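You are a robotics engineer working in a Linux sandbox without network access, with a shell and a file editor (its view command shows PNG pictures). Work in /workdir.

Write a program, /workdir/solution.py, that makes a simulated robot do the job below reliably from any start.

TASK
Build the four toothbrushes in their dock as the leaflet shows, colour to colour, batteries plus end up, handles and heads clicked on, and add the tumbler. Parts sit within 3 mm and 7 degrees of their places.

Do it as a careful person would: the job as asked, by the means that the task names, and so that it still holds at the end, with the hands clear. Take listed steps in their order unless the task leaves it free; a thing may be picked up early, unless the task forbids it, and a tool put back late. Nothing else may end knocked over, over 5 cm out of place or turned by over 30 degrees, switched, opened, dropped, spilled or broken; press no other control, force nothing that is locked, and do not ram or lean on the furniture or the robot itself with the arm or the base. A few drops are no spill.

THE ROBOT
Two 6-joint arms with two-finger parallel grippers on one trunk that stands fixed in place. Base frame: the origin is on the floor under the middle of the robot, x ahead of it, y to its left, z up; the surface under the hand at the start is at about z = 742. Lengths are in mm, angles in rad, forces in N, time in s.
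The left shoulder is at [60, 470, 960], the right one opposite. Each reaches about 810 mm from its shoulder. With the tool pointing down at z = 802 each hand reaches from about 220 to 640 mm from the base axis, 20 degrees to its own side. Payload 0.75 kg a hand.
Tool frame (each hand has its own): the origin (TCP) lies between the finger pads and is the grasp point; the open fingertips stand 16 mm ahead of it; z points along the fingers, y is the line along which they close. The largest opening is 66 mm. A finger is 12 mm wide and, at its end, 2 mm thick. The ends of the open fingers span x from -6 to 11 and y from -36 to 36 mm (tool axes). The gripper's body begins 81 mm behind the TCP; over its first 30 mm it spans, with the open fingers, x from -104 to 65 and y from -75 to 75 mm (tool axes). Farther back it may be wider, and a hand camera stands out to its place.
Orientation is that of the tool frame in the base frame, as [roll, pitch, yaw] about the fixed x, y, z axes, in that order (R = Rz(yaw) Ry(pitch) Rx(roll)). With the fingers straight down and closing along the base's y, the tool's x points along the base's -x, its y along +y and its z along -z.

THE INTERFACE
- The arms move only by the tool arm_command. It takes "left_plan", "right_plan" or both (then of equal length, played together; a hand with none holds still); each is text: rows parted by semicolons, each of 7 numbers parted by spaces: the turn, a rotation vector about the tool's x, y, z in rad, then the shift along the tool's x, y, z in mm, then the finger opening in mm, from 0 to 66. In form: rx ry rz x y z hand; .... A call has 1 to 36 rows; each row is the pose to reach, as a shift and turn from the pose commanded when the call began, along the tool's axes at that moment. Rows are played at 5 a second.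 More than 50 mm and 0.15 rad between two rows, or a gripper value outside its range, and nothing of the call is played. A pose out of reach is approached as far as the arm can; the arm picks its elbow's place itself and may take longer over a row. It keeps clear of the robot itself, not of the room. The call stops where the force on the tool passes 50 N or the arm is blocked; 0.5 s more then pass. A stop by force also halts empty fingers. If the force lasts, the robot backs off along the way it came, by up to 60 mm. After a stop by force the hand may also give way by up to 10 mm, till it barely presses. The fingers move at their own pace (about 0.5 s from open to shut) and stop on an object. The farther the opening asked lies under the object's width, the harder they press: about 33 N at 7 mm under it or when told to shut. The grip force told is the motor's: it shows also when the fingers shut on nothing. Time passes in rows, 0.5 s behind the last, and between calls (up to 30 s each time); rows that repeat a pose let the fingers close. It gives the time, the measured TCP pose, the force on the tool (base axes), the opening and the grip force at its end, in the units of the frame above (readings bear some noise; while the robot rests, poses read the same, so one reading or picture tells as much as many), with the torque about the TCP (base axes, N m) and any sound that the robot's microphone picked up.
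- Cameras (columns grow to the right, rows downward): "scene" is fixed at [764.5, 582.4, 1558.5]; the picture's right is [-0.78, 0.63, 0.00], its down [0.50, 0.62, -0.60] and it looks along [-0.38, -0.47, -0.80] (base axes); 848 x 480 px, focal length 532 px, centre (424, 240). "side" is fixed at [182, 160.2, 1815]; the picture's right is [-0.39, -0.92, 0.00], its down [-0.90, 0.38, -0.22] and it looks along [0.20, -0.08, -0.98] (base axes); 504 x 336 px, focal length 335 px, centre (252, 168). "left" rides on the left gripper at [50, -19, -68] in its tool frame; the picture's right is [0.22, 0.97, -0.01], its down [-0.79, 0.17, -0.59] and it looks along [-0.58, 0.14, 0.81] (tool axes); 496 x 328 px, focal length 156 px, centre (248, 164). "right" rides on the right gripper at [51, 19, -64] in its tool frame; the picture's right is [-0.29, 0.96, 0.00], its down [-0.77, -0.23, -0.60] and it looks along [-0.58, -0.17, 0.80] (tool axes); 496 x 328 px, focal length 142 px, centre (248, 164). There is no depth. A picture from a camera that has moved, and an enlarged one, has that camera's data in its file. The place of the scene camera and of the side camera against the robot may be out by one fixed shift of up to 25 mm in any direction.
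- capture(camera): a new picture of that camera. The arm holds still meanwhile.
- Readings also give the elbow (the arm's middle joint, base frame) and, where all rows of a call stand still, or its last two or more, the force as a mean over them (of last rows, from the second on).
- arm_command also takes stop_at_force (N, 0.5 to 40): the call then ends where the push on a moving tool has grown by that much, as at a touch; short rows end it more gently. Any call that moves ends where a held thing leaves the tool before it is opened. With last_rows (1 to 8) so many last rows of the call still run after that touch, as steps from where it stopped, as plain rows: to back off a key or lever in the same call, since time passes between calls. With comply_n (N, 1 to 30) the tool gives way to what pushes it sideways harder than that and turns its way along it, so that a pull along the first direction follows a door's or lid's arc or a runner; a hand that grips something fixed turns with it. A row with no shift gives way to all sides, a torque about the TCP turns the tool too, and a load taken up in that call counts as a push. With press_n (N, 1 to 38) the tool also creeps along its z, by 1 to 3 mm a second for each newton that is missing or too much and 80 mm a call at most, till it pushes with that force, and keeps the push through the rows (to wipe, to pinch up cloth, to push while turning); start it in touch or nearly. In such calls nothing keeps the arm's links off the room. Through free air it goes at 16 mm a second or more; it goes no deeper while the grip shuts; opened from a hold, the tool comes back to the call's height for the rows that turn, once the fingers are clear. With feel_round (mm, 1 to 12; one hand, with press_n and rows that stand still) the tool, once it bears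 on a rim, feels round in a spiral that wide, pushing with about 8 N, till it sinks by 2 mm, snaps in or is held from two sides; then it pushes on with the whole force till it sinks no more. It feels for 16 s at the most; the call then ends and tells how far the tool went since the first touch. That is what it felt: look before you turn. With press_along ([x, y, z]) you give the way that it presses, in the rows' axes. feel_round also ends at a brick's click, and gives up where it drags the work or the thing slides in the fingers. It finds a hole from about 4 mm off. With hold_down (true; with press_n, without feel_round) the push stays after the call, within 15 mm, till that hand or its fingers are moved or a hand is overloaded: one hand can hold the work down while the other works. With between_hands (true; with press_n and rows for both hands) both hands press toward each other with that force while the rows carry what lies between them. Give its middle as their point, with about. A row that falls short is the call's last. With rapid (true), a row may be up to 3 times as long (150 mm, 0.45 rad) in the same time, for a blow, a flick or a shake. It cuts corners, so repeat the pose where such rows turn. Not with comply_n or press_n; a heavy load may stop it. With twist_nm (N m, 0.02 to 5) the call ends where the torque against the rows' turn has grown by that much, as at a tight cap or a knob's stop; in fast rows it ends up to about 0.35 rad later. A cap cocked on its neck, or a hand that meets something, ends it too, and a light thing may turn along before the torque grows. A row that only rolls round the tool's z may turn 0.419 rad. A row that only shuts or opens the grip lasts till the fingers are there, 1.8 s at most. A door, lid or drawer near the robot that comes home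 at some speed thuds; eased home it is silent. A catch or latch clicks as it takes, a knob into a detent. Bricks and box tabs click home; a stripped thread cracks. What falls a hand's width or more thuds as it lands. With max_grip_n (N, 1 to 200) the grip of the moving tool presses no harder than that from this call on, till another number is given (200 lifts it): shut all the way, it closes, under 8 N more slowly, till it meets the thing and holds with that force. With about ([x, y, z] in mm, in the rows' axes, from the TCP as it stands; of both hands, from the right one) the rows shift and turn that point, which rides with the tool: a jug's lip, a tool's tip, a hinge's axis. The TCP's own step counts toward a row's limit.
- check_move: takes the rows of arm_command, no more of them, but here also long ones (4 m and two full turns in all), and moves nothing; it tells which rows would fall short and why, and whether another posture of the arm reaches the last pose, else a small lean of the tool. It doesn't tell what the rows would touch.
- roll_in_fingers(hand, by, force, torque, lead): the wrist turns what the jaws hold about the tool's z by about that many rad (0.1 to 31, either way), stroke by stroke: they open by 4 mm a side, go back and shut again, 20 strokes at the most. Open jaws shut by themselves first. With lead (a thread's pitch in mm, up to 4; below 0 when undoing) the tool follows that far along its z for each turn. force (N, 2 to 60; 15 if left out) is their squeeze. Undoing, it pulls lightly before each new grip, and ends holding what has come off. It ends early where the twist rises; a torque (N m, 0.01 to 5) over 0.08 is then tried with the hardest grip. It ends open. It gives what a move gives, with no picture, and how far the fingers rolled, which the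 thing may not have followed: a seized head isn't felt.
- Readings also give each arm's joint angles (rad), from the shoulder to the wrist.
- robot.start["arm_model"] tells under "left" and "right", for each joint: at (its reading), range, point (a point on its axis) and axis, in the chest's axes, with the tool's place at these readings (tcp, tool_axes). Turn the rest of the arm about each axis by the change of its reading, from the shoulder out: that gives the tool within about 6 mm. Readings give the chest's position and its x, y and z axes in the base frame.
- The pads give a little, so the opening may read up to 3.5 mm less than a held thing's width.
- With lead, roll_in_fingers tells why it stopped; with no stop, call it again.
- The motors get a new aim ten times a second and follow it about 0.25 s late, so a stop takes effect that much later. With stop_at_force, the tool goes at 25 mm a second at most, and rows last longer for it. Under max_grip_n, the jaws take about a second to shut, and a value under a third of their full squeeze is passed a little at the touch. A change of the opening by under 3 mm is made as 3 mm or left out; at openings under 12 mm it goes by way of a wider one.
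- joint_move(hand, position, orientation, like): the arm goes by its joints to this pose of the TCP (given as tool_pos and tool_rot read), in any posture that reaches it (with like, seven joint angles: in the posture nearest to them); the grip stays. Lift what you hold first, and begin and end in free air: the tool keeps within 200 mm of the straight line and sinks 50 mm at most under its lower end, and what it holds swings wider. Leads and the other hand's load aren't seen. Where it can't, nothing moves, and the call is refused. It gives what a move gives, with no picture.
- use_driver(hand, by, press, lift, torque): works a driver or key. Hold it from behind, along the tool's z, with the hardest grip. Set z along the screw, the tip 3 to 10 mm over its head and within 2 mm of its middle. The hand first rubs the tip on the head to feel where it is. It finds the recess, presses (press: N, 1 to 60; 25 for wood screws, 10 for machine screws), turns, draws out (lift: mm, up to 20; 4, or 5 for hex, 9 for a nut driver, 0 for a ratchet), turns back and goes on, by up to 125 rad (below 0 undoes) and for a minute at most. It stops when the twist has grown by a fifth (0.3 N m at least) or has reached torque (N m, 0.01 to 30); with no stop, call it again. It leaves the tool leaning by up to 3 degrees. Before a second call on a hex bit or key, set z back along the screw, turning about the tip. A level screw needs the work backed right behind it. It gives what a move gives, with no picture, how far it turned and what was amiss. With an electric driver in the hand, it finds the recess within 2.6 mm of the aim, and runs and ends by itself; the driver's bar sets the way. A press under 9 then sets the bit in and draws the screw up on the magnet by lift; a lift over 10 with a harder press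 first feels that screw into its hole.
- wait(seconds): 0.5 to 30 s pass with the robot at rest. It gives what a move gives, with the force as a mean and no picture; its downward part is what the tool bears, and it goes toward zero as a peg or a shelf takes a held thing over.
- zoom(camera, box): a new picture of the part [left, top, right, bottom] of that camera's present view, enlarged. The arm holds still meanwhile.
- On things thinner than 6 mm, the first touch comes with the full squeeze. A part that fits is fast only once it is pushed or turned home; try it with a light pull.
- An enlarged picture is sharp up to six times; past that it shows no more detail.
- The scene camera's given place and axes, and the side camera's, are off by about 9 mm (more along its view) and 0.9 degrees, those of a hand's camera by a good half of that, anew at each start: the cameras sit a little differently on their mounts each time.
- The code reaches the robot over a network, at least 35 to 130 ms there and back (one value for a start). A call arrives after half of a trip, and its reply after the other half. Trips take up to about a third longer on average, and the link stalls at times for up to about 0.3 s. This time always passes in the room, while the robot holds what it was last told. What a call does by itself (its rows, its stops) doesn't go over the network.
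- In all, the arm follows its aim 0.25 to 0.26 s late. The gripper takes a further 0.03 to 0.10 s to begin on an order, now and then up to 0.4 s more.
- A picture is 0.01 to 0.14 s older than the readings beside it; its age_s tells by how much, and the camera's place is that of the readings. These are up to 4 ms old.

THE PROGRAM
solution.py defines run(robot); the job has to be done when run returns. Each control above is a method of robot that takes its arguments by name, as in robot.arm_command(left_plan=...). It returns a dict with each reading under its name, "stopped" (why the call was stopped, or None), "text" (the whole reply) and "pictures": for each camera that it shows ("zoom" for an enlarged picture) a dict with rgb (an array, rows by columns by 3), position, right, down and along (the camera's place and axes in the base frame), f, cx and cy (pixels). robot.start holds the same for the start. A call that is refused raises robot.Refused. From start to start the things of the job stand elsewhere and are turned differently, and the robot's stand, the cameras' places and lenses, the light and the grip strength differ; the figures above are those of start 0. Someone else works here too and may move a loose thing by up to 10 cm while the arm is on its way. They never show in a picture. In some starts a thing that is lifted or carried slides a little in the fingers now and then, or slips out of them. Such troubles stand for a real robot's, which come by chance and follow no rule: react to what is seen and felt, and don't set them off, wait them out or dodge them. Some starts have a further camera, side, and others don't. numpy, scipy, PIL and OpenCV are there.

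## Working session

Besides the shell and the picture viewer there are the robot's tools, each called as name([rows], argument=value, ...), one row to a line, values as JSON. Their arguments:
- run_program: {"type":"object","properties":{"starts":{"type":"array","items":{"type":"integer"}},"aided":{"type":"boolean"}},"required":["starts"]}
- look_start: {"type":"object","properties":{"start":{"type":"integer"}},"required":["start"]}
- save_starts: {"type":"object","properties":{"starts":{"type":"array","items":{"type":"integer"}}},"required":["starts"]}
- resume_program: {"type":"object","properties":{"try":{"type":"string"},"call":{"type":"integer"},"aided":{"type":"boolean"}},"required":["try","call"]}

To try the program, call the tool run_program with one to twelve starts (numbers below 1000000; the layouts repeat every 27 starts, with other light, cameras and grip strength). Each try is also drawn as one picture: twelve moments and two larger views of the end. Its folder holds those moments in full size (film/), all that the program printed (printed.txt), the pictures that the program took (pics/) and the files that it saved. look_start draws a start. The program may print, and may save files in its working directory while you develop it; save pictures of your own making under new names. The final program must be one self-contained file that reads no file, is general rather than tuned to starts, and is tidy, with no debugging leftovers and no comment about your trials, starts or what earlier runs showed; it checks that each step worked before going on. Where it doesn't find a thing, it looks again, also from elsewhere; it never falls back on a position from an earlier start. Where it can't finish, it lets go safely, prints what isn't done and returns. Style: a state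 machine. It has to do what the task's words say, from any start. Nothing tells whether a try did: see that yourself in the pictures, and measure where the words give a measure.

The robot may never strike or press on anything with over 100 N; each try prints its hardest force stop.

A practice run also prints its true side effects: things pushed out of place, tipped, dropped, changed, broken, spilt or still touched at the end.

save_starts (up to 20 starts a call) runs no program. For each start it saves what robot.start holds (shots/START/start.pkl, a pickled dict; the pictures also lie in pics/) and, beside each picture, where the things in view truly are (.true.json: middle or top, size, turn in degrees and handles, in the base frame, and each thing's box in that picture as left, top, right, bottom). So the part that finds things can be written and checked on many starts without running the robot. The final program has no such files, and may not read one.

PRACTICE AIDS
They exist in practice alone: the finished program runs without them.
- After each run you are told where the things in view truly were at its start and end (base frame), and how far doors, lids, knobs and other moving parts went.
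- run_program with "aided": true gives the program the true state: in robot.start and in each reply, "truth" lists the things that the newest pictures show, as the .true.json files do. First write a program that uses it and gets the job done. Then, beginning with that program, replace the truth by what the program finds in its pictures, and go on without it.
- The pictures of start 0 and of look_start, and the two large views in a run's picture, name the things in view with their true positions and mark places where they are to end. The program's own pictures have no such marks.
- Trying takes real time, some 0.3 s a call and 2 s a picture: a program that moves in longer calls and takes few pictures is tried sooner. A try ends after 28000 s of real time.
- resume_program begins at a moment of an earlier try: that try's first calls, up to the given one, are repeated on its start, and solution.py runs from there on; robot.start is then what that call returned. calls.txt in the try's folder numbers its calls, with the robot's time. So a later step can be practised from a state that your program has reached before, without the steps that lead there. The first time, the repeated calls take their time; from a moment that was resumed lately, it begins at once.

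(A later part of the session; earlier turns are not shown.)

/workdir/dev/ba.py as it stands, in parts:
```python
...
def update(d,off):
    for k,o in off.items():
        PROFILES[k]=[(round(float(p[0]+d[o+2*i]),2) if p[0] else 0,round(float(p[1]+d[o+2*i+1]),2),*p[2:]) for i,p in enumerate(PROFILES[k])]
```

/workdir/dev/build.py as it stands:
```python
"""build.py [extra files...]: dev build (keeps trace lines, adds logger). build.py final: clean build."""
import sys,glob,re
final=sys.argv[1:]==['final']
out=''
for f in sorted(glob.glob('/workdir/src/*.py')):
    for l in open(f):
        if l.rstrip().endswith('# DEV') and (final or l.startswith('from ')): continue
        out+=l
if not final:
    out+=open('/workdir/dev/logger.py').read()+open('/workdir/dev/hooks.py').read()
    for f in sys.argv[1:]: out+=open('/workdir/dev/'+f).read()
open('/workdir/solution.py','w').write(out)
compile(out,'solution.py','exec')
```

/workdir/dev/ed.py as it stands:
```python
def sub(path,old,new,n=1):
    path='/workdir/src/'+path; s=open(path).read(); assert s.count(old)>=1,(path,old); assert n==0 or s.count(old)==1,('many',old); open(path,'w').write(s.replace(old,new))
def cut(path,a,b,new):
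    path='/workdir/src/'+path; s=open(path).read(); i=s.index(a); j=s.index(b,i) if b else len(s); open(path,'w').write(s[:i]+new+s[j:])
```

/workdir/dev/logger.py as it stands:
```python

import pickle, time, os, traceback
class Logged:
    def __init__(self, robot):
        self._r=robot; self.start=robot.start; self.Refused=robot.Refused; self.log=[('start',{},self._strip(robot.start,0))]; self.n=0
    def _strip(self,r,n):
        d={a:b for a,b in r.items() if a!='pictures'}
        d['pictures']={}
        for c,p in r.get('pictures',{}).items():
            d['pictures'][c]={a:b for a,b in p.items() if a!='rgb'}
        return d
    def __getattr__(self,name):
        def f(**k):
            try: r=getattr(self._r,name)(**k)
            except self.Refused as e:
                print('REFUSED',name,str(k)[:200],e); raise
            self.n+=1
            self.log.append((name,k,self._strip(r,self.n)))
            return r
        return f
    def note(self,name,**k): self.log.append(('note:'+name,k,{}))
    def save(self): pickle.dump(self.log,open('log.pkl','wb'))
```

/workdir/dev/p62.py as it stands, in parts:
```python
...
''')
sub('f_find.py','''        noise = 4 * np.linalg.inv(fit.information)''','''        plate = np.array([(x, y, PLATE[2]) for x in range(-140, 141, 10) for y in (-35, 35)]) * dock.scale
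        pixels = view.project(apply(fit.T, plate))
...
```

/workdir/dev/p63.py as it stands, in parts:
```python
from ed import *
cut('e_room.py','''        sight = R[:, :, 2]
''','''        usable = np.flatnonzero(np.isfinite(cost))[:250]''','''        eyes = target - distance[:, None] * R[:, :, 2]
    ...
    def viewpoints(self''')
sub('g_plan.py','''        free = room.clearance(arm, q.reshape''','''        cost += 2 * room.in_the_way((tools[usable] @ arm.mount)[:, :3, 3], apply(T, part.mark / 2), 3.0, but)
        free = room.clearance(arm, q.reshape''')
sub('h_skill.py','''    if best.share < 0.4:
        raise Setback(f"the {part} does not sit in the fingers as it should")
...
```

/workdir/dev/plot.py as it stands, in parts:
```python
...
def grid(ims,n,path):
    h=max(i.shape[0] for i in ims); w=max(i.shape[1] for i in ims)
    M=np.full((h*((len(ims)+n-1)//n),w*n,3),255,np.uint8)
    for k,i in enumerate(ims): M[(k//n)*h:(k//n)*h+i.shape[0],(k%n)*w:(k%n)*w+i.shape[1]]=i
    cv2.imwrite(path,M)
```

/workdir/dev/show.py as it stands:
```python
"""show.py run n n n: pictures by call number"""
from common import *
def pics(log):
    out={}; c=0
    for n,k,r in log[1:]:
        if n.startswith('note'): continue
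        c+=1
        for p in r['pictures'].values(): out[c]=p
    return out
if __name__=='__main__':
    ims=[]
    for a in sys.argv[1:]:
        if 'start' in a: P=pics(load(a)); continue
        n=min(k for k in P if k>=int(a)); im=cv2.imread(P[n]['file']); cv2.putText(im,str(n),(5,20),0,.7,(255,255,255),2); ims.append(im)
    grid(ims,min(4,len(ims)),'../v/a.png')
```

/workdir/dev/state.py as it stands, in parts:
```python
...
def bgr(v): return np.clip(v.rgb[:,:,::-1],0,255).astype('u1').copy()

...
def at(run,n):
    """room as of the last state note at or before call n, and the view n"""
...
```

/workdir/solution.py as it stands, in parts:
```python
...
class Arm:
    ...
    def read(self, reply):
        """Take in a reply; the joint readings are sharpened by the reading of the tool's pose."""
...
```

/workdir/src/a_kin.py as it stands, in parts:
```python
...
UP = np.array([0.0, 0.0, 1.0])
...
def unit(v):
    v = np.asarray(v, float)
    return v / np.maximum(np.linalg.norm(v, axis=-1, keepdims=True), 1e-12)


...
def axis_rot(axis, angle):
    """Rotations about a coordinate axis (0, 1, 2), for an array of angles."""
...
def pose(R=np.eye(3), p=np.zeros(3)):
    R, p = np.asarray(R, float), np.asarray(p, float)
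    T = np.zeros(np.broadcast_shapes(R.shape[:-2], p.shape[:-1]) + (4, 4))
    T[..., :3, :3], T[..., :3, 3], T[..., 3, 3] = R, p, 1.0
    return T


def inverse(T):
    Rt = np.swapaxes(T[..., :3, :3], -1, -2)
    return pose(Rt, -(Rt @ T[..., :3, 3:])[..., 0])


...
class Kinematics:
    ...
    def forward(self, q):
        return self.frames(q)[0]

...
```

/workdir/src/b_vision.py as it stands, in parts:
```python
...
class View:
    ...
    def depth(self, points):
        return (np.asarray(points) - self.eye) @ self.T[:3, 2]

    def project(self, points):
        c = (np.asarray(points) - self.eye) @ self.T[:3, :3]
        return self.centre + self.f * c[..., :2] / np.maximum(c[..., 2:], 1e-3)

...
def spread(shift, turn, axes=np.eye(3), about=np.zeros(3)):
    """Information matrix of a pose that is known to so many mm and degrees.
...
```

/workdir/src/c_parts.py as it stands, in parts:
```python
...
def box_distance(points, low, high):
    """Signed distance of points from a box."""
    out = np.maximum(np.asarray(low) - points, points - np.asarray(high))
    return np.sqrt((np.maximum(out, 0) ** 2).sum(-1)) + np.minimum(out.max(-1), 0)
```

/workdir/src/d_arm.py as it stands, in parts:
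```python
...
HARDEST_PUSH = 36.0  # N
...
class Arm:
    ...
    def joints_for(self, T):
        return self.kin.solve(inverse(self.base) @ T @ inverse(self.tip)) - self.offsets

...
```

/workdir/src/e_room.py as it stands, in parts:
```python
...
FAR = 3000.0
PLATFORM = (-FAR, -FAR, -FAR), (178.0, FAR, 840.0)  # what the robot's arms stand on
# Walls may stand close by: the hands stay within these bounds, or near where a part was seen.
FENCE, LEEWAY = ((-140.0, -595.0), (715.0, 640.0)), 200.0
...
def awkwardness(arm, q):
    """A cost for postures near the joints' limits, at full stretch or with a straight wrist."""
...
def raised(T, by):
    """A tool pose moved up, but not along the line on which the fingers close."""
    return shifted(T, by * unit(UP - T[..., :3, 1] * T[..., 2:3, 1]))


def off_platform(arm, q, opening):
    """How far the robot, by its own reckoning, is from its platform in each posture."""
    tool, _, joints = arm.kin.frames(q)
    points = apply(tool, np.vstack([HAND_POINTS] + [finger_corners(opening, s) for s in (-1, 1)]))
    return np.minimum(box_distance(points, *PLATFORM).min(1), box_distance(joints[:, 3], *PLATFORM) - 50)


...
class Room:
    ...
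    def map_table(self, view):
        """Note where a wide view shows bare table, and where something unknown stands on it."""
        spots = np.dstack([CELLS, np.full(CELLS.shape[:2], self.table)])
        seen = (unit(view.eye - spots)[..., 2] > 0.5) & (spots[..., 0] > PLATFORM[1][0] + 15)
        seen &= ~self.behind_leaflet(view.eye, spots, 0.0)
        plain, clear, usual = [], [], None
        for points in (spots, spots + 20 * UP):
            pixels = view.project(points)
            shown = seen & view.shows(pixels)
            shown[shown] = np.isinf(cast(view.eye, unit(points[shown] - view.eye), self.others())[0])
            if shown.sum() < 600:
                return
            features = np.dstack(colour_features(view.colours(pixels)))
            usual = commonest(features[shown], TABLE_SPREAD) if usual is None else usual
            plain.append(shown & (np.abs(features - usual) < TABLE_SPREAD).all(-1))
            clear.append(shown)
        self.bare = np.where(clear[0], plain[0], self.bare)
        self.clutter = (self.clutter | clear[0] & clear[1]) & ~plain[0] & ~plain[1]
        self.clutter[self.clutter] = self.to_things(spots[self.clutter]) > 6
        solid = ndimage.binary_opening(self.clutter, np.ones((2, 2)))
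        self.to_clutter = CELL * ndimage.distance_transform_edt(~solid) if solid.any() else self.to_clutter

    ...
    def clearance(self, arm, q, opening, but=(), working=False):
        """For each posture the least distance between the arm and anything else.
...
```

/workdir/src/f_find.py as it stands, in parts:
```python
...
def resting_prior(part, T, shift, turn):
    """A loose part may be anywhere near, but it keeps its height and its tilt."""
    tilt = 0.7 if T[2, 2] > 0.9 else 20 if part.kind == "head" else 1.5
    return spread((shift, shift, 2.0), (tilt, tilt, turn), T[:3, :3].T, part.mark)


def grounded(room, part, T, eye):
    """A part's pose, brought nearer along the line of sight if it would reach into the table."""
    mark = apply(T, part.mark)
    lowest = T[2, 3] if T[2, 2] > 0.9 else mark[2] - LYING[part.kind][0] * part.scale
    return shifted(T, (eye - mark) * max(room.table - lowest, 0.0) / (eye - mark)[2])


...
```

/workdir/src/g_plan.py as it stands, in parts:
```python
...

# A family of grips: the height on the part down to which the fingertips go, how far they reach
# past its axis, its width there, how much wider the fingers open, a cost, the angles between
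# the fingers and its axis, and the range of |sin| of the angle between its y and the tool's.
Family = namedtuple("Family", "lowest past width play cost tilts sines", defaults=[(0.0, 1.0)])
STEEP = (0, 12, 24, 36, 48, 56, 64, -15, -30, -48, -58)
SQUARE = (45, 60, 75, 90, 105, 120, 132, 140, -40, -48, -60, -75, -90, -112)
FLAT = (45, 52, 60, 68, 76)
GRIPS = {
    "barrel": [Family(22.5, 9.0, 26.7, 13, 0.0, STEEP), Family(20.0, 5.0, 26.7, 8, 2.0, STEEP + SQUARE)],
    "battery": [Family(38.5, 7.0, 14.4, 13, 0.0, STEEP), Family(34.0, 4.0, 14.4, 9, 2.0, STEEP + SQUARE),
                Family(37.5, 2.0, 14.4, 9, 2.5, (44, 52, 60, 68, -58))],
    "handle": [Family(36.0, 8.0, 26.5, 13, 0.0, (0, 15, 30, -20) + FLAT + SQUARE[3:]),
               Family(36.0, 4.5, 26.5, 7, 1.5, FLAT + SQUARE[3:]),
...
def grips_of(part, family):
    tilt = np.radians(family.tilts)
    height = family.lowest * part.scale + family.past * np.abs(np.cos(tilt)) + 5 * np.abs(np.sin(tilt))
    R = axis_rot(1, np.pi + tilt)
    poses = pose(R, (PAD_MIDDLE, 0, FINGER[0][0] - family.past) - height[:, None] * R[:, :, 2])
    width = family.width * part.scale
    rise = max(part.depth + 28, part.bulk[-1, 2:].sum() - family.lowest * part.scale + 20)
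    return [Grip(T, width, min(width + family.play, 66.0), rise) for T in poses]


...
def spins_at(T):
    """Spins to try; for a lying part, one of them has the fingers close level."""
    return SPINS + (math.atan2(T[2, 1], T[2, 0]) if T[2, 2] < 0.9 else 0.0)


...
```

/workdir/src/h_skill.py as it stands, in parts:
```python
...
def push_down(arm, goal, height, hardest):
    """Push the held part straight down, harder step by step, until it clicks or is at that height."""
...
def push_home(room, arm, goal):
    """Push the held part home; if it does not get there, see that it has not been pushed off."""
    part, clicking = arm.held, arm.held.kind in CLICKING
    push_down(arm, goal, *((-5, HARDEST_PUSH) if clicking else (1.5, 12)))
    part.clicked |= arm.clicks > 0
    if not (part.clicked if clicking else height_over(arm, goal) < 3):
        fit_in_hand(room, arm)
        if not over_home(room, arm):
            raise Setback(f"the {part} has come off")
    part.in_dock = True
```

run_program(starts=[63,64,65,66,67,81], aided=true)

```text
start 63: the program ran to its end; ended at 1467 s after 1064 calls; force stops 0; side effects: none; picture: runs/019_start63/film.png
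truly, at the start (base frame, mm): toothbrush dock middle [335.0, -19.0, 761.0], turned -97.0 degrees; orange battery barrel middle [667.0, 251.0, 766.0], turned -43.0 degrees; battery middle [443.0, 462.0, 769.0], turned 70.0 degrees; green battery barrel middle [320.0, 321.0, 766.0], turned 130.0 degrees; battery middle [336.0, 470.0, 769.0], turned 93.0 degrees; purple battery barrel middle [420.0, 169.0, 766.0], turned 2.0 degrees; battery middle [543.0, 212.0, 769.0], turned -76.0 degrees; blue battery barrel middle [500.0, 199.0, 766.0], turned 42.0 degrees; battery middle [297.0, 210.0, 769.0], turned -112.0 degrees; rinsing tumbler middle [519.0, 39.0, 781.0], turned -122.0 degrees; orange motor handle middle [480.0, -311.0, 756.0], turned -108.0 degrees; orange brush head middle [222.0, -270.0, 792.0], turned -73.0 degrees; green motor handle middle [346.0, -418.0, 756.0], turned -145.0 degrees; green brush head middle [257.0, -364.0, 792.0], turned -67.0 degrees; purple motor handle middle [453.0, -47.0, 756.0], turned 57.0 degrees; purple brush head middle [221.0, -213.0, 792.0], turned -83.0 degrees
truly, at the end (base frame, mm): toothbrush dock middle [336.0, -20.0, 761.0], turned -97.0 degrees; orange battery barrel middle [349.0, 84.0, 781.0], turned -114.0 degrees; green battery barrel middle [343.0, 35.0, 781.0], turned -160.0 degrees; battery middle [349.0, 84.0, 792.0], turned 140.0 degrees; purple battery barrel middle [336.0, -14.0, 781.0], turned -40.0 degrees; battery middle [337.0, -14.0, 792.0], turned -126.0 degrees; blue battery barrel middle [330.0, -64.0, 781.0], turned -23.0 degrees; battery middle [331.0, -65.0, 792.0], turned 149.0 degrees; rinsing tumbler middle [322.0, -121.0, 796.0], turned -42.0 degrees; orange motor handle middle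 [349.0, 84.0, 841.0], turned -167.0 degrees; orange brush head middle [347.0, 85.0, 904.0], turned -96.0 degrees; green motor handle middle [343.0, 35.0, 841.0], turned -131.0 degrees; green brush head middle [341.0, 36.0, 904.0], turned -101.0 degrees; purple motor handle middle [336.0, -14.0, 841.0], turned 80.0 degrees; purple brush head middle [335.0, -14.0, 904.0], turned -99.0 degrees; blue motor handle middle [330.0, -64.0, 841.0], turned -48.0 degrees
Setback: the purple barrel has slipped out
Setback: the battery has slipped out
Setback: the battery has slipped out
Setback: the fingers did not close on the battery
Setback: the left arm stopped: stopped in row 5 (left hand): the held thing left the tool; the commanded pose is now the measured one
Setback: the green handle has slipped out
Setback: the green head has slipped out
Setback: the orange head has slipped out
All four toothbrushes and the tumbler are in the dock.

start 64: the program ran to its end; ended at 1593 s after 1055 calls; force stops 0; side effects: none; picture: runs/019_start64/film.png
truly, at the start (base frame, mm): toothbrush dock middle [375.0, -112.0, 752.0], turned -82.0 degrees; orange battery barrel middle [234.0, 390.0, 758.0], turned 137.0 degrees; battery middle [262.0, 208.0, 761.0], turned -31.0 degrees; green battery barrel middle [520.0, 150.0, 758.0], turned 138.0 degrees; battery middle [577.0, 346.0, 761.0], turned -4.0 degrees; purple battery barrel middle [291.0, 94.0, 758.0], turned 76.0 degrees; battery middle [412.0, 251.0, 761.0], turned 99.0 degrees; blue battery barrel middle [337.0, 328.0, 758.0], turned -90.0 degrees; battery middle [365.0, 247.0, 761.0], turned -69.0 degrees; rinsing tumbler middle [533.0, 17.0, 774.0], turned -9.0 degrees; orange motor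 handle middle [546.0, -212.0, 747.0], turned -95.0 degrees; orange brush head middle [304.0, -431.0, 784.0], turned -130.0 degrees; green motor handle middle [506.0, -390.0, 747.0], turned 89.0 degrees; green brush head middle [361.0, -368.0, 784.0], turned -128.0 degrees; purple motor handle middle [532.0, -111.0, 747.0], turned -94.0 degrees; purple brush head middle [279.0, -449.0, 784.0], turned -122.0 degrees
truly, at the end (base frame, mm): toothbrush dock middle [375.0, -112.0, 752.0], turned -82.0 degrees; orange battery barrel middle [360.0, 1.0, 774.0], turned -176.0 degrees; battery middle [367.0, -52.0, 786.0], turned 91.0 degrees; green battery barrel middle [367.0, -53.0, 774.0], turned 72.0 degrees; battery middle [360.0, 1.0, 786.0], turned -63.0 degrees; purple battery barrel middle [374.0, -106.0, 774.0], turned 110.0 degrees; blue battery barrel middle [383.0, -160.0, 774.0], turned -26.0 degrees; battery middle [374.0, -106.0, 786.0], turned 11.0 degrees; rinsing tumbler middle [391.0, -223.0, 791.0], turned 52.0 degrees; orange motor handle middle [360.0, 1.0, 839.0], turned -175.0 degrees; orange brush head middle [358.0, 1.0, 909.0], turned -81.0 degrees; green motor handle middle [367.0, -53.0, 839.0], turned 161.0 degrees; green brush head middle [365.0, -53.0, 909.0], turned -83.0 degrees; purple motor handle middle [374.0, -106.0, 839.0], turned 153.0 degrees; purple brush head middle [372.0, -106.0, 909.0], turned -82.0 degrees; blue motor handle middle [383.0, -160.0, 839.0], turned -42.0 degrees
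Setback: the purple barrel has slipped out
Setback: the battery has slipped out
Setback: the battery has slipped out
Setback: the green handle has slipped out
Setback: the green head has slipped out
Setback: the orange head has slipped out
All four toothbrushes and the tumbler are in the dock.

start 65: the program ran to its end; ended at 1586 s after 1056 calls; force stops 0; side effects: none; picture: runs/019_start65/film.png
truly, at the start (base frame, mm): toothbrush dock middle [328.0, -20.0, 758.0], turned 82.0 degrees; orange battery barrel middle [330.0, 256.0, 764.0], turned 172.0 degrees; battery middle [495.0, 55.0, 767.0], turned 132.0 degrees; green battery barrel middle [355.0, 175.0, 764.0], turned -36.0 degrees; battery middle [522.0, 174.0, 767.0], turned -93.0 degrees; purple battery barrel middle [389.0, 482.0, 764.0], turned -66.0 degrees; battery middle [246.0, 355.0, 767.0], turned 173.0 degrees; blue battery barrel middle [501.0, 474.0, 764.0], turned 116.0 degrees; battery middle [294.0, 303.0, 767.0], turned 174.0 degrees; rinsing tumbler middle [547.0, -73.0, 780.0], turned -136.0 degrees; orange motor handle middle [585.0, -428.0, 753.0], turned -151.0 degrees; orange brush head middle [283.0, -396.0, 790.0], turned -90.0 degrees; green motor handle middle [515.0, -254.0, 753.0], turned -29.0 degrees; green brush head middle [282.0, -306.0, 790.0], turned -90.0 degrees; purple motor handle middle [451.0, -407.0, 753.0], turned 171.0 degrees; purple brush head middle [282.0, -351.0, 790.0], turned -90.0 degrees
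truly, at the end (base frame, mm): toothbrush dock middle [328.0, -20.0, 758.0], turned 82.0 degrees; orange battery barrel middle [311.0, -136.0, 781.0], turned 9.0 degrees; battery middle [327.0, -27.0, 793.0], turned 153.0 degrees; green battery barrel middle [318.0, -81.0, 781.0], turned -161.0 degrees; battery middle [319.0, -82.0, 793.0], turned -51.0 degrees; purple battery barrel middle [327.0, -26.0, 781.0], turned 18.0 degrees; battery middle [311.0, -136.0, 793.0], turned -129.0 degrees; blue battery barrel middle [335.0, 28.0, 781.0], turned -28.0 degrees; battery middle [335.0, 28.0, 793.0], turned 39.0 degrees; rinsing tumbler middle [344.0, 92.0, 797.0], turned 143.0 degrees; orange motor handle middle [311.0, -136.0, 847.0], turned -132.0 degrees; orange brush head middle [313.0, -136.0, 917.0], turned 80.0 degrees; green motor handle middle [318.0, -81.0, 847.0], turned -34.0 degrees; green brush head middle [321.0, -81.0, 917.0], turned 81.0 degrees; purple motor handle middle [327.0, -26.0, 847.0], turned -50.0 degrees; purple brush head middle [329.0, -26.0, 917.0], turned 81.0 degrees
Setback: the purple barrel has slipped out
Setback: the battery has slipped out
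Setback: the battery has slipped out
Setback: the green handle has slipped out
Setback: the right arm stopped: stopped in row 11 (right hand): the held thing left the tool; the commanded pose is now the measured one
Setback: the green head has slipped out
Setback: the fingers did not close on the green head
Setback: the orange head has slipped out
Setback: the green head is not seen where it was
All four toothbrushes and the tumbler are in the dock.

start 66: the program ran to its end; ended at 1650 s after 1057 calls; force stops 0; side effects: none; picture: runs/019_start66/film.png
truly, at the start (base frame, mm): toothbrush dock middle [395.0, -15.0, 758.0], turned -77.0 degrees; orange battery barrel middle [513.0, 225.0, 764.0], turned -179.0 degrees; battery middle [245.0, 63.0, 767.0], turned -174.0 degrees; green battery barrel middle [233.0, 108.0, 764.0], turned 74.0 degrees; battery middle [289.0, -35.0, 767.0], turned -123.0 degrees; purple battery barrel middle [457.0, 378.0, 764.0], turned 24.0 degrees; battery middle [278.0, 429.0, 767.0], turned -4.0 degrees; blue battery barrel middle [251.0, 376.0, 764.0], turned -58.0 degrees; battery middle [508.0, 342.0, 767.0], turned -162.0 degrees; rinsing tumbler middle [551.0, -22.0, 780.0], turned 104.0 degrees; orange motor handle middle [460.0, 99.0, 753.0], turned 10.0 degrees; orange brush head middle [310.0, -327.0, 791.0], turned -91.0 degrees; green motor handle middle [540.0, -163.0, 752.0], turned 25.0 degrees; green brush head middle [311.0, -226.0, 791.0], turned -91.0 degrees; purple motor handle middle [700.0, -328.0, 753.0], turned -140.0 degrees; purple brush head middle [310.0, -276.0, 791.0], turned -91.0 degrees
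truly, at the end (base frame, mm): toothbrush dock middle [395.0, -14.0, 758.0], turned -77.0 degrees; orange battery barrel middle [368.0, 102.0, 781.0], turned 166.0 degrees; battery middle [393.0, -9.0, 793.0], turned 84.0 degrees; green battery barrel middle [381.0, 47.0, 781.0], turned 104.0 degrees; battery middle [407.0, -63.0, 793.0], turned -143.0 degrees; purple battery barrel middle [394.0, -8.0, 781.0], turned -95.0 degrees; battery middle [368.0, 101.0, 793.0], turned 173.0 degrees; blue battery barrel middle [407.0, -63.0, 781.0], turned -10.0 degrees; rinsing tumbler middle [422.0, -127.0, 798.0], turned 144.0 degrees; orange motor handle middle [368.0, 102.0, 848.0], turned 92.0 degrees; orange brush head middle [366.0, 100.0, 919.0], turned -77.0 degrees; green motor handle middle [381.0, 47.0, 848.0], turned 47.0 degrees; green brush head middle [379.0, 47.0, 919.0], turned -76.0 degrees; purple motor handle middle [394.0, -8.0, 848.0], turned 150.0 degrees; purple brush head middle [392.0, -9.0, 919.0], turned -78.0 degrees; blue motor handle middle [407.0, -63.0, 848.0], turned -72.0 degrees
Setback: the purple barrel has slipped out
Setback: the battery has slipped out
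Setback: the battery has slipped out
Setback: the left arm stopped: stopped in row 5 (left hand): the held thing left the tool; the commanded pose is now the measured one
Setback: the green handle has slipped out
Setback: the green head has slipped out
Setback: the orange head is not seen where it was
Setback: the orange head has slipped out
Setback: no hand can bring the orange head to its place
Setback: no hand can bring the orange head to its place
Setback: the orange head is no longer where it was
All four toothbrushes and the tumbler are in the dock.

start 67: the program ran to its end; ended at 1601 s after 1050 calls; force stops 0; side effects: none; picture: runs/019_start67/film.png
truly, at the start (base frame, mm): toothbrush dock middle [460.0, 63.0, 755.0], turned -83.0 degrees; orange battery barrel middle [338.0, 291.0, 760.0], turned -152.0 degrees; battery middle [379.0, 264.0, 763.0], turned 2.0 degrees; green battery barrel middle [544.0, 548.0, 760.0], turned 117.0 degrees; battery middle [380.0, 424.0, 763.0], turned 67.0 degrees; purple battery barrel middle [420.0, 512.0, 760.0], turned 145.0 degrees; battery middle [555.0, 201.0, 763.0], turned 170.0 degrees; blue battery barrel middle [657.0, 434.0, 760.0], turned 6.0 degrees; battery middle [304.0, 405.0, 763.0], turned 86.0 degrees; rinsing tumbler middle [607.0, 150.0, 776.0], turned -114.0 degrees; orange motor handle middle [641.0, -13.0, 749.0], turned -15.0 degrees; orange brush head middle [415.0, -216.0, 787.0], turned -104.0 degrees; green motor handle middle [598.0, -232.0, 749.0], turned 39.0 degrees; green brush head middle [454.0, -190.0, 787.0], turned -112.0 degrees; purple motor handle middle [548.0, -432.0, 749.0], turned -103.0 degrees; purple brush head middle [386.0, -303.0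, 787.0], turned -109.0 degrees
truly, at the end (base frame, mm): toothbrush dock middle [460.0, 63.0, 755.0], turned -83.0 degrees; orange battery barrel middle [447.0, 175.0, 776.0], turned -161.0 degrees; battery middle [464.0, 15.0, 787.0], turned 85.0 degrees; green battery barrel middle [454.0, 122.0, 776.0], turned 45.0 degrees; battery middle [447.0, 175.0, 787.0], turned 42.0 degrees; purple battery barrel middle [459.0, 69.0, 776.0], turned -43.0 degrees; battery middle [460.0, 69.0, 787.0], turned 167.0 degrees; blue battery barrel middle [465.0, 16.0, 776.0], turned -55.0 degrees; rinsing tumbler middle [473.0, -46.0, 792.0], turned -148.0 degrees; orange motor handle middle [447.0, 175.0, 840.0], turned 108.0 degrees; orange brush head middle [445.0, 174.0, 908.0], turned -85.0 degrees; green motor handle middle [454.0, 122.0, 840.0], turned -145.0 degrees; green brush head middle [452.0, 121.0, 907.0], turned -86.0 degrees; purple motor handle middle [459.0, 69.0, 840.0], turned -163.0 degrees; purple brush head middle [458.0, 69.0, 908.0], turned -85.0 degrees; blue motor handle middle [465.0, 16.0, 840.0], turned -76.0 degrees
Setback: the purple barrel has slipped out
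Setback: the battery has slipped out
Setback: the battery has slipped out
Setback: the green handle has slipped out
Setback: the blue head cannot be brought there as it is held
Setback: the green head has slipped out
Setback: the orange head has slipped out
All four toothbrushes and the tumbler are in the dock.

start 81: the program ran to its end; ended at 1209 s after 848 calls; force stops 0; side effects: none; picture: runs/019_start81/film.png
truly, at the start (base frame, mm): toothbrush dock middle [366.0, -22.0, 759.0], turned -81.0 degrees; orange battery barrel middle [258.0, 176.0, 764.0], turned 24.0 degrees; battery middle [618.0, 312.0, 768.0], turned -140.0 degrees; green battery barrel middle [312.0, 230.0, 764.0], turned -35.0 degrees; battery middle [366.0, 389.0, 768.0], turned 170.0 degrees; purple battery barrel middle [237.0, 447.0, 764.0], turned 21.0 degrees; battery middle [479.0, 9.0, 768.0], turned -65.0 degrees; blue battery barrel middle [570.0, 445.0, 764.0], turned 138.0 degrees; battery middle [398.0, 266.0, 768.0], turned 128.0 degrees; rinsing tumbler middle [474.0, 111.0, 780.0], turned 51.0 degrees; orange motor handle middle [484.0, -225.0, 754.0], turned -170.0 degrees; orange brush head middle [331.0, -275.0, 791.0], turned -109.0 degrees; green motor handle middle [560.0, -149.0, 754.0], turned -104.0 degrees; green brush head middle [330.0, -243.0, 791.0], turned -104.0 degrees; purple motor handle middle [555.0, -351.0, 754.0], turned 158.0 degrees; purple brush head middle [317.0, -355.0, 791.0], turned -110.0 degrees
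truly, at the end (base frame, mm): toothbrush dock middle [366.0, -22.0, 759.0], turned -81.0 degrees; orange battery barrel middle [350.0, 90.0, 781.0], turned 116.0 degrees; battery middle [618.0, 312.0, 768.0], turned -140.0 degrees; green battery barrel middle [358.0, 37.0, 781.0], turned -21.0 degrees; battery middle [350.0, 90.0, 792.0], turned 176.0 degrees; purple battery barrel middle [196.0, 336.0, 755.0], turned -89.0 degrees; battery middle [358.0, 37.0, 792.0], turned 153.0 degrees; blue battery barrel middle [373.0, -68.0, 781.0], turned 12.0 degrees; battery middle [374.0, -69.0, 792.0], turned 156.0 degrees; rinsing tumbler middle [382.0, -130.0, 797.0], turned 100.0 degrees; orange motor handle middle [350.0, 90.0, 844.0], turned -167.0 degrees; orange brush head middle [348.0, 90.0, 912.0], turned -82.0 degrees; green motor handle middle [358.0, 37.0, 844.0], turned -145.0 degrees; green brush head middle [356.0, 37.0, 912.0], turned -81.0 degrees; purple motor handle middle [555.0, -351.0, 754.0], turned 158.0 degrees; purple brush head middle [316.0, -355.0, 791.0], turned -110.0 degrees
Setback: the fingers did not close on the purple barrel
Setback: the purple barrel is not seen where it was
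Setback: the purple barrel has slipped out
Setback: no hand can bring the purple barrel to its place
Setback: no hand can bring the purple barrel to its place
Setback: no hand can bring the purple barrel to its place
Setback: the battery has slipped out
Setback: the green handle has slipped out
Setback: the green head has slipped out
Setback: the orange head has slipped out
Setback: no hand can bring the purple barrel to its place
Setback: no hand can bring the purple barrel to its place
Not done: purple barrel, battery, purple handle, purple head
```

```bash
cd /workdir/dev && cat > p64.py <<'E'
from ed import *
cut('g_plan.py','''# A family of grips''','''STEEP =''','''# A family of grips: the height on the part down to which the fingertips go, how far they reach
# past its axis, its width there, how much wider the fingers open, a cost, the angles between
# the fingers and its axis, the range of |sin| of the angle between its y and the tool's, and
# the tool's axis about which it is tilted (about x, it is held by its ends).
Family = namedtuple("Family", "lowest past width play cost tilts sines about", defaults=[(0.0, 1.0), 1])
''')
sub('g_plan.py','''Family(20.0, 5.0, 26.7, 8, 2.0, STEEP + SQUARE)],''','''Family(20.0, 5.0, 26.7, 8, 2.0, STEEP + SQUARE),
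               Family(17.5, 3.0, 45.0, 10, 3.0, (90, -90), about=0)],''')
sub('g_plan.py','''(44, 52, 60, 68, -58))],''','''(44, 52, 60, 68, -58)),
                Family(20.5, 2.5, 51.5, 10, 3.0, (90, -90), about=0)],''')
sub('g_plan.py','''    R = axis_rot(1, np.pi + tilt)''','''    R = axis_rot(family.about, np.pi + tilt)''')
E
python p64.py; python an55.py 019; grep -h -A14 "STATE adjust" ../runs/019_start64/trace.txt | grep -v "settle\|see dock\|close" | cut -c1-130 | head -40
```

```text
019_start66 928 orange head [ 371.1 -303.5   -1.9] axis [ 0.8  -0.5  -0.35] takes [] stops 56 56
019_start81 282 purple barrel [186.3 335.2  14.4] axis [-1.    0.01 -0.04] takes [] stops 14 56
[506] STATE adjust blue handle
[506] plan blue handle end 0 side 1 grip (0, 15) lateral -0.00 cost 1.25 0.63 direct 1.25
[512]   shut 24.40 26.74
[514]   push 4.00 [ 0.24  0.22 -0.54] [0.3 1.4 9.4] 1
[517] STATE verify blue handle
[521]   offset blue handle [   0.01    0.06    0.84   -0.33   -0.78 -131.49] True 
[521] STATE choose blue handle
[521] STATE locate purple handle
[525] STATE take purple handle
--
[736] STATE adjust blue head
[736] plan blue head end 0 side 1 grip (0, 12) lateral 0.01 cost 1.21 0.64 direct 1.21
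[744]   shut 13.20 15.54
[746]   push 4.00 [-0.52  1.25  1.42] [4.1 3.  6.2] 0
[747]   push 8.00 [-0.79  0.75  1.21] [1.5 1.2 6.4] 0
[748]   push 12.00 [-0.86  0.67  1.21] [ 5.   4.  11.1] 0
[749]   push 16.00 [-0.87  0.67  1.08] [ 4.3  3.9 14.6] 0
[750]   push 20.00 [-1.32  0.32  0.98] [ 3.7  2.8 18.4] 0
[751]   push 24.00 [-1.69 -0.    0.99] [-0.8  1.1 21.4] 0
[752]   push 28.00 [-1.63 -0.02  0.83] [ 2.3  2.6 26.4] 0
[753]   push 32.00 [-2.34 -0.59  0.72] [ 0.6  2.4 27.5] 0
[754]   push 36.00 [-2.48 -0.83  0.71] [ 0.   0.9 32.4] 0
[757] STATE verify blue head
--
[799] STATE adjust purple head
[799] plan purple head end 0 side 1 grip (0, 12) lateral 0.00 cost 1.14 0.57 direct 1.14
[807]   shut 13.20 15.54
[809]   push 4.00 [3.8  4.66 6.06] [-1.8 -2.6  9.8] 0
[810]   push 8.00 [3.74 4.46 4.17] [-2.4 -3.5 12.2] 0
[811]   push 12.00 [2.88 3.7  3.22] [-2.2 -1.4 15.1] 0
[812]   push 16.00 [3.12 3.73 3.04] [-0.8 -1.1 19.4] 0
[813]   push 20.00 [ 2.33  2.74 -0.79] [-1.2 -1.2 20.9] 1
[816] STATE verify purple head
[820]   offset purple head [-0.12  0.19  0.11 -0.81 -0.96  0.66] True [-0.3 -2.1 -0.   0.   0. ]
[820] STATE choose purple head
```

```bash
cd /workdir/dev && python show.py 019_start81 277 279 281 282 019_start66 924 926 927 928; awk -F'[][]' '$2>=918 && $2<=950' ../runs/019_start66/trace.txt | grep -v "settle\|push\|dock\|host" | cut -c1-150 | head -30
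```

```text
[919] scan 0 [ 350. -295.  760.] [('head', 0.11), ('head', 0.15), ('head', 0.81), ('head', 0.8)]
[920]   close orange head 0.73 99 0.73 [ 0.26 -0.68  1.1 ] 60.69
[921]   close orange head 0.68 102 0.68 [-0.32 -0.14 -0.81] 57.86
[921] STATE locate orange head
[923]   close orange head 0.73 105 0.73 [ 0.72 -0.88  0.38] 83.98
[925]   close orange head 0.40 55 0.40 [ 3.75 -0.93 -0.3 ] 70.59
[927]   close orange head 0.51 92 0.51 [ 2.51 -2.03 -0.52] -145.13
[928] STATE take orange head
[928] SETBACK no hand can bring the orange head to its place
[928] STATE recover orange head
[928] STATE choose orange head
[928] STATE locate orange head
[930]   close orange head 0.47 75 0.47 [1.88 0.33 0.53] 56.77
[932]   close orange head 0.74 141 0.74 [-0.98  0.6  -1.99] 177.51
[933] STATE take orange head
[933] SETBACK no hand can bring the orange head to its place
[933] STATE recover orange head
[933] STATE choose orange head
[933] STATE locate orange head
[935]   close orange head 0.75 152 0.75 [ 2.41 -1.06 -0.57] 67.75
[937]   close orange head 0.77 113 0.77 [ 4.02 -0.22 -0.39] 54.44
[938] STATE take orange head
[938] plan orange head end lying side 1 grip (2, 90) lateral -0.00 cost 18.83 4.23 direct inf
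[942]   close orange head 0.99 149 0.99 [-1.22 -1.86 -2.72] -110.90
[942] SETBACK the orange head is no longer where it was
[942] STATE recover orange head
[943] STATE choose orange head
[943] STATE locate orange head
[945]   close orange head 0.91 192 0.91 [ 0.3  -0.32  0.44] 98.89
[946] STATE take orange head
```

View /workdir/v/a.png

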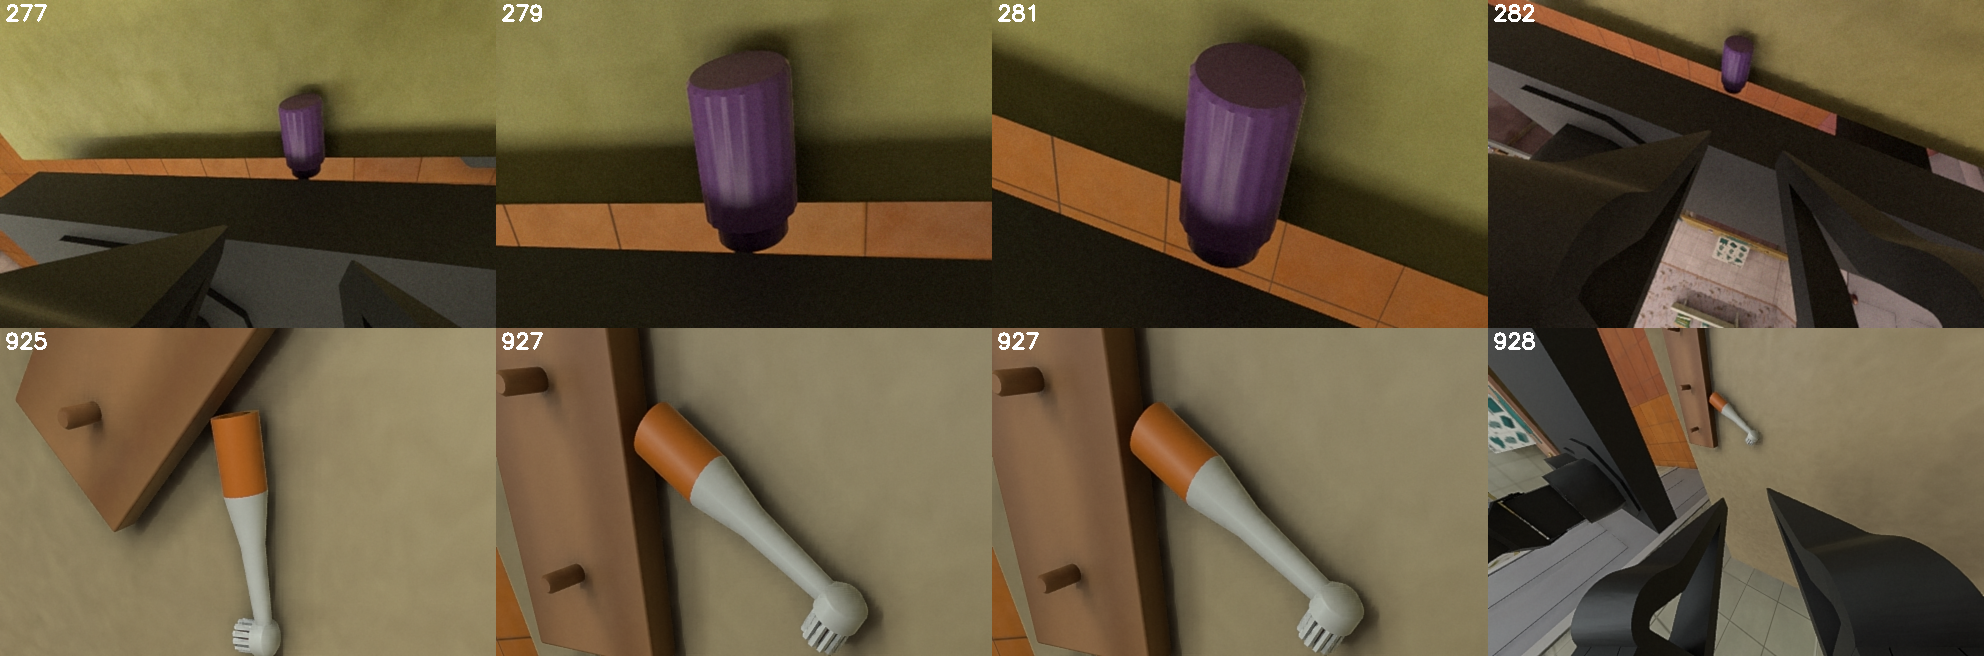

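```bash
cd /workdir/dev && cat > p65.py <<'E'
from ed import *
cut('f_find.py','''    tilt = 0.7 if T[2, 2] > 0.9''','''

def grounded''','''    up = T[2, :3]
    across = unit(np.cross(up, (1, 0, 0) if up[2] > 0.9 else UP))
    roll, tilt = (0.7, 0.7) if up[2] > 0.9 else (20, 3) if part.kind == "head" else (2, 2)
    return spread((shift, shift, 2.0), (roll, tilt, turn), np.c_[np.cross(across, up), across, up], part.mark)
''')
sub('h_skill.py','''    push_down(arm, goal, *((-5, HARDEST_PUSH) if clicking else (1.5, 12)))''','''    push_down(arm, goal, -5 if clicking and not part.clicked else 1.5, HARDEST_PUSH if clicking else 12)''')
E
python p65.py; cat > an67.py <<'E'
from state import *
room,_=at('019_start81',283); p=room.part; arm=room.arms[0]; T=p.T; sp=spins_at(T)
for fam in GRIPS['barrel'][1:2]:
  for t,g in zip(fam.tilts,grips_of(p,fam)):
    for s in sp[[0,12]]:
        tool=T@pose(axis_rot(2,s))@inverse(g.pose)
        if tool[2,2]<-.2 and abs(t)>85:
            q=np.array([arm.joints_for(raised(tool,h)) for h in (0,g.rise)])
            print(t,q[0],awkwardness(arm,q),room.clearance(arm,q,g.opening,[p],True),off_platform(arm,q,g.opening),(arm.kin.forward(q[0])[:3,3]-tool[:3,3]).round())
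print(arm.kin.low,arm.kin.high)
E
python an67.py
```

```text
90 [ 0.85  0.11  2.72 -0.11  0.29 -2.25] [1.2  0.37] [-21.47  -8.52] [-15.92  -0.51] [ 8. -3. -1.]
105 [ 0.67  0.2   2.58  0.23  0.56 -2.74] [0.52 0.14] [-7.39 -2.52] [-1.89  4.82] [ 7. -0. -2.]
120 [ 0.55  0.35  2.43  0.29  0.83 -2.89] [0.73 0.5 ] [-0.03 -0.03] [6.23 7.32] [ 7.  2. -2.]
132 [ 0.49  0.48  2.3   0.31  1.04 -2.95] [0.92 0.74] [-0.64 -0.64] [5.35 6.14] [ 7.  4. -2.]
140 [ 0.46  0.58  2.21  0.31  1.17 -2.98] [1.   0.84] [-0.73 -0.73] [5.08 5.72] [ 7.  4. -2.]
-90 [ 0.84  0.12  2.7  -0.15  0.3   0.92] [1.07 0.26] [-17.47  -5.17] [-15.19   2.67] [ 8. -3. -1.]
-112 [0.6  0.28 2.49 0.25 0.69 0.33] [0.01 0.01] [-2.22 -0.76] [-0.02  6.89] [ 7.  1. -2.]
[-3.05 -1.82  0.03 -3.05 -1.83 -3.05] [3.05 1.22 3.11 3.05 2.2  3.05]
```

```bash
cd /workdir/dev && cat > an68.py <<'E'
from state import *
ims=[]
for run,n in (('019_start81',277),('019_start81',282),('019_start66',928),('016_start4',603),('016_start4',621),('017_start35',147)):
    room,v=at(run,n); im=bgr(v)
    for (x,z),c in (((160,825),(0,255,255)),((178,840),(0,0,255)),((160,room.table),(0,255,0))):
        P=np.array([(x,y,z) for y in range(-600,601,10)]); P=P[v.depth(P)>10]
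        for p in v.project(P): cv2.circle(im,tuple(int(a) for a in p),1,c,-1)
    ims.append(im)
grid(ims,3,'../v/a.png')
E
python an68.py
```

```text
(no output)
```

View /workdir/v/a.png

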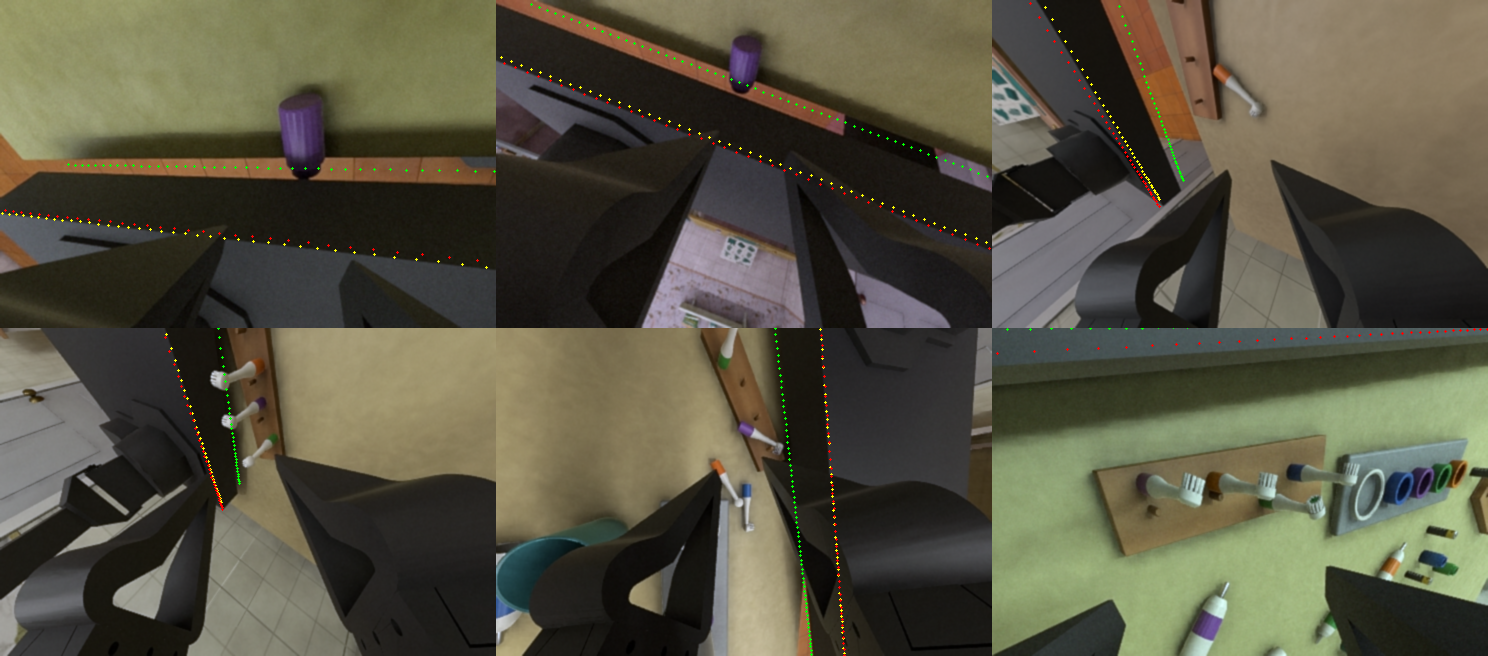

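```bash
cd /workdir/dev && cat > p66.py <<'E'
from ed import *
sub('e_room.py','''PLATFORM = (-FAR, -FAR, -FAR), (178.0, FAR, 840.0)  # what the robot's arms stand on
''','''PLATFORM = (-FAR, -FAR, -FAR), (167.0, FAR, 832.0)  # what the robot's arms stand on
SHUNNED = (-FAR, -FAR, -FAR), (178.0, FAR, 840.0)  # the space that the robot keeps around it
''')
sub('e_room.py','''    """How far the robot, by its own reckoning, is from its platform in each posture."""''','''    """How far the robot, by its own reckoning, is from shying at its platform."""''')
sub('e_room.py','''np.minimum(box_distance(points, *PLATFORM).min(1), box_distance(joints[:, 3], *PLATFORM) - 50)''','''np.minimum(box_distance(points, *SHUNNED).min(1), box_distance(joints[:, 3], *SHUNNED) - 50)''')
sub('e_room.py','''PLATFORM[1][0] + 15)''','''PLATFORM[1][0] + 26)''')
E
python p66.py; python an55.py 019; python an59.py barrel 2 > /tmp/o1 & python an59.py battery 2; wait; cat /tmp/o1
```

```text
019_start66 928 orange head [ 371.1 -303.5   -1.9] axis [ 0.8  -0.5  -0.35] takes [] stops 56 56
019_start81 282 purple barrel [186.3 335.2  14.4] axis [-1.    0.01 -0.04] takes [('L', (1, 105)), ('L', (1, 120)), ('L', (1, 132)), ('L', (1, 140)), ('L', (1, -112))] stops 14 56
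battery {1: 25, 2: 7} time 3.7 9.9
014_start2 158 0 notake [569. 438.  12.] [0.6 0.8] y 0.0 ovl -1 []
015_start29 198 0 notake [585. 432.  12.] [-0.5 -0.9] y 0.0 ovl -12 []
015_start9 217 0 notake [673. 226.  12.] [-0.9 -0.5] y 0.0 ovl -41 []
barrel {-1: 3, 1: 20, 2: 9} time 3.7 9.3
```

```bash
cd /workdir && python dev/build.py final && wc solution.py && awk 'length>110{print FILENAME":"FNR": "length}' src/*.py | wc -l && awk 'length>110 && !/# DEV/{print FILENAME":"FNR": "$0}' src/*.py; cat > dev/unused.py <<'E'
import ast,collections
src=open('/workdir/solution.py').read(); t=ast.parse(src)
loads=collections.Counter(); stores=set()
for n in ast.walk(t):
    if isinstance(n,ast.Name): (stores.add(n.id) if isinstance(n.ctx,ast.Store) else loads.update([n.id]))
    elif isinstance(n,ast.Attribute): (stores.add(n.attr) if isinstance(n.ctx,ast.Store) else loads.update([n.attr]))
    elif isinstance(n,(ast.FunctionDef,ast.ClassDef)): stores.add(n.name)
    elif isinstance(n,ast.alias): stores.add(n.asname or n.name)
print('unused',sorted(s for s in stores if not loads[s]))
for f in ast.walk(t):
    if isinstance(f,ast.FunctionDef):
        L={n.id for n in ast.walk(f) if isinstance(n,ast.Name) and isinstance(n.ctx,ast.Load)}
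        S={n.id for n in ast.walk(f) if isinstance(n,ast.Name) and isinstance(n.ctx,ast.Store)}|{a.arg for a in f.args.args}
        if S-L-{'_','self'}: print(f.name,S-L-{'_','self'})
E
python dev/unused.py; grep -n "trace\|DEV\|truth" solution.py
```

```text
  2203  13848 110601 solution.py
22
src/b_vision.py:250:         self.either_way = (np.isin(self.before, PALE) & np.isin(self.after, PALE) & (self.before != self.after))
src/c_parts.py:122:         return (np.hypot(*shift[:2]) < 3 and shift[2] < (2.2 if heard else 0.8 if self.setbacks > 1 else -np.inf)
src/e_room.py:100:         return [part for part in self.parts if part.T is None and all(arm.held is not part for arm in self.arms)]
src/e_room.py:138:         own, spheres, half = part.spheres(T), self.spheres([part]), np.array(PLATE) * (0.5, 0.5, 1) * self.dock.scale
src/f_find.py:388:     tiles = np.array([(x, y, room.table) for x in 265 + TILE * np.arange(4) for y in TILE * np.arange(-3.5, 4)])
src/f_find.py:422:             if unfinished() and np.linalg.norm(checked - spot, axis=1).min() > 40 and room.to_things(spot[None]) > 0:
src/g_plan.py:94:     free = np.min([free[within] + 8, room.to_things(spots, part), KDTree(room.uneven).query(spots[:, :2])[0] - 30], 0)
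src/g_plan.py:114:     turns = (part.T @ pose(axis_rot(2, spins)) @ inverse(np.array([grip.pose for grip in grips]))[:, None])[..., :3, :3]
src/g_plan.py:143:     costs = np.array([reach_costs(room, arm, part, T, grips, SPINS)[0] + (T[2, 2] < 0.9) + room.random.random()
src/h_skill.py:28:     view, others = arm.look(part.spheres(tool @ arm.grip)[:, :3], part.bulk[:, 3].max() + 12), room.others(part)
src/h_skill.py:32:         grip = shifted(pads @ pose(axis_rot(1, swing)) @ inverse(pads) @ arm.grip, -slide * tool[2, :3] * (1, 0, 1))
src/h_skill.py:85:     around = foot + [(x, y, 0) for x in range(-40, 41, 2) for y in range(-40, 41, 2) if 12 < math.hypot(x, y) < 40]
src/h_skill.py:100:         shown &= view.shows(view.project(points)) & np.isinf(cast(view.eye, unit(points - view.eye), solids)[0])
src/i_job.py:72:         self.part = min((part for part in ready if part.kind == ready[0].kind), key=lambda part: part.setbacks // 2)
src/i_job.py:222:         undone = [str(part) for part in self.room.parts if not part.done] if self.room.parts else ["everything"]
src/i_job.py:223:         print("Not done: " + ", ".join(undone) if undone else "All four toothbrushes and the tumbler are in the dock.")
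unused ['GREEN', 'PURPLE', '_', '__init__', '__str__', 'wrap']
settle {'attempt'}
let_go {'room'}
```

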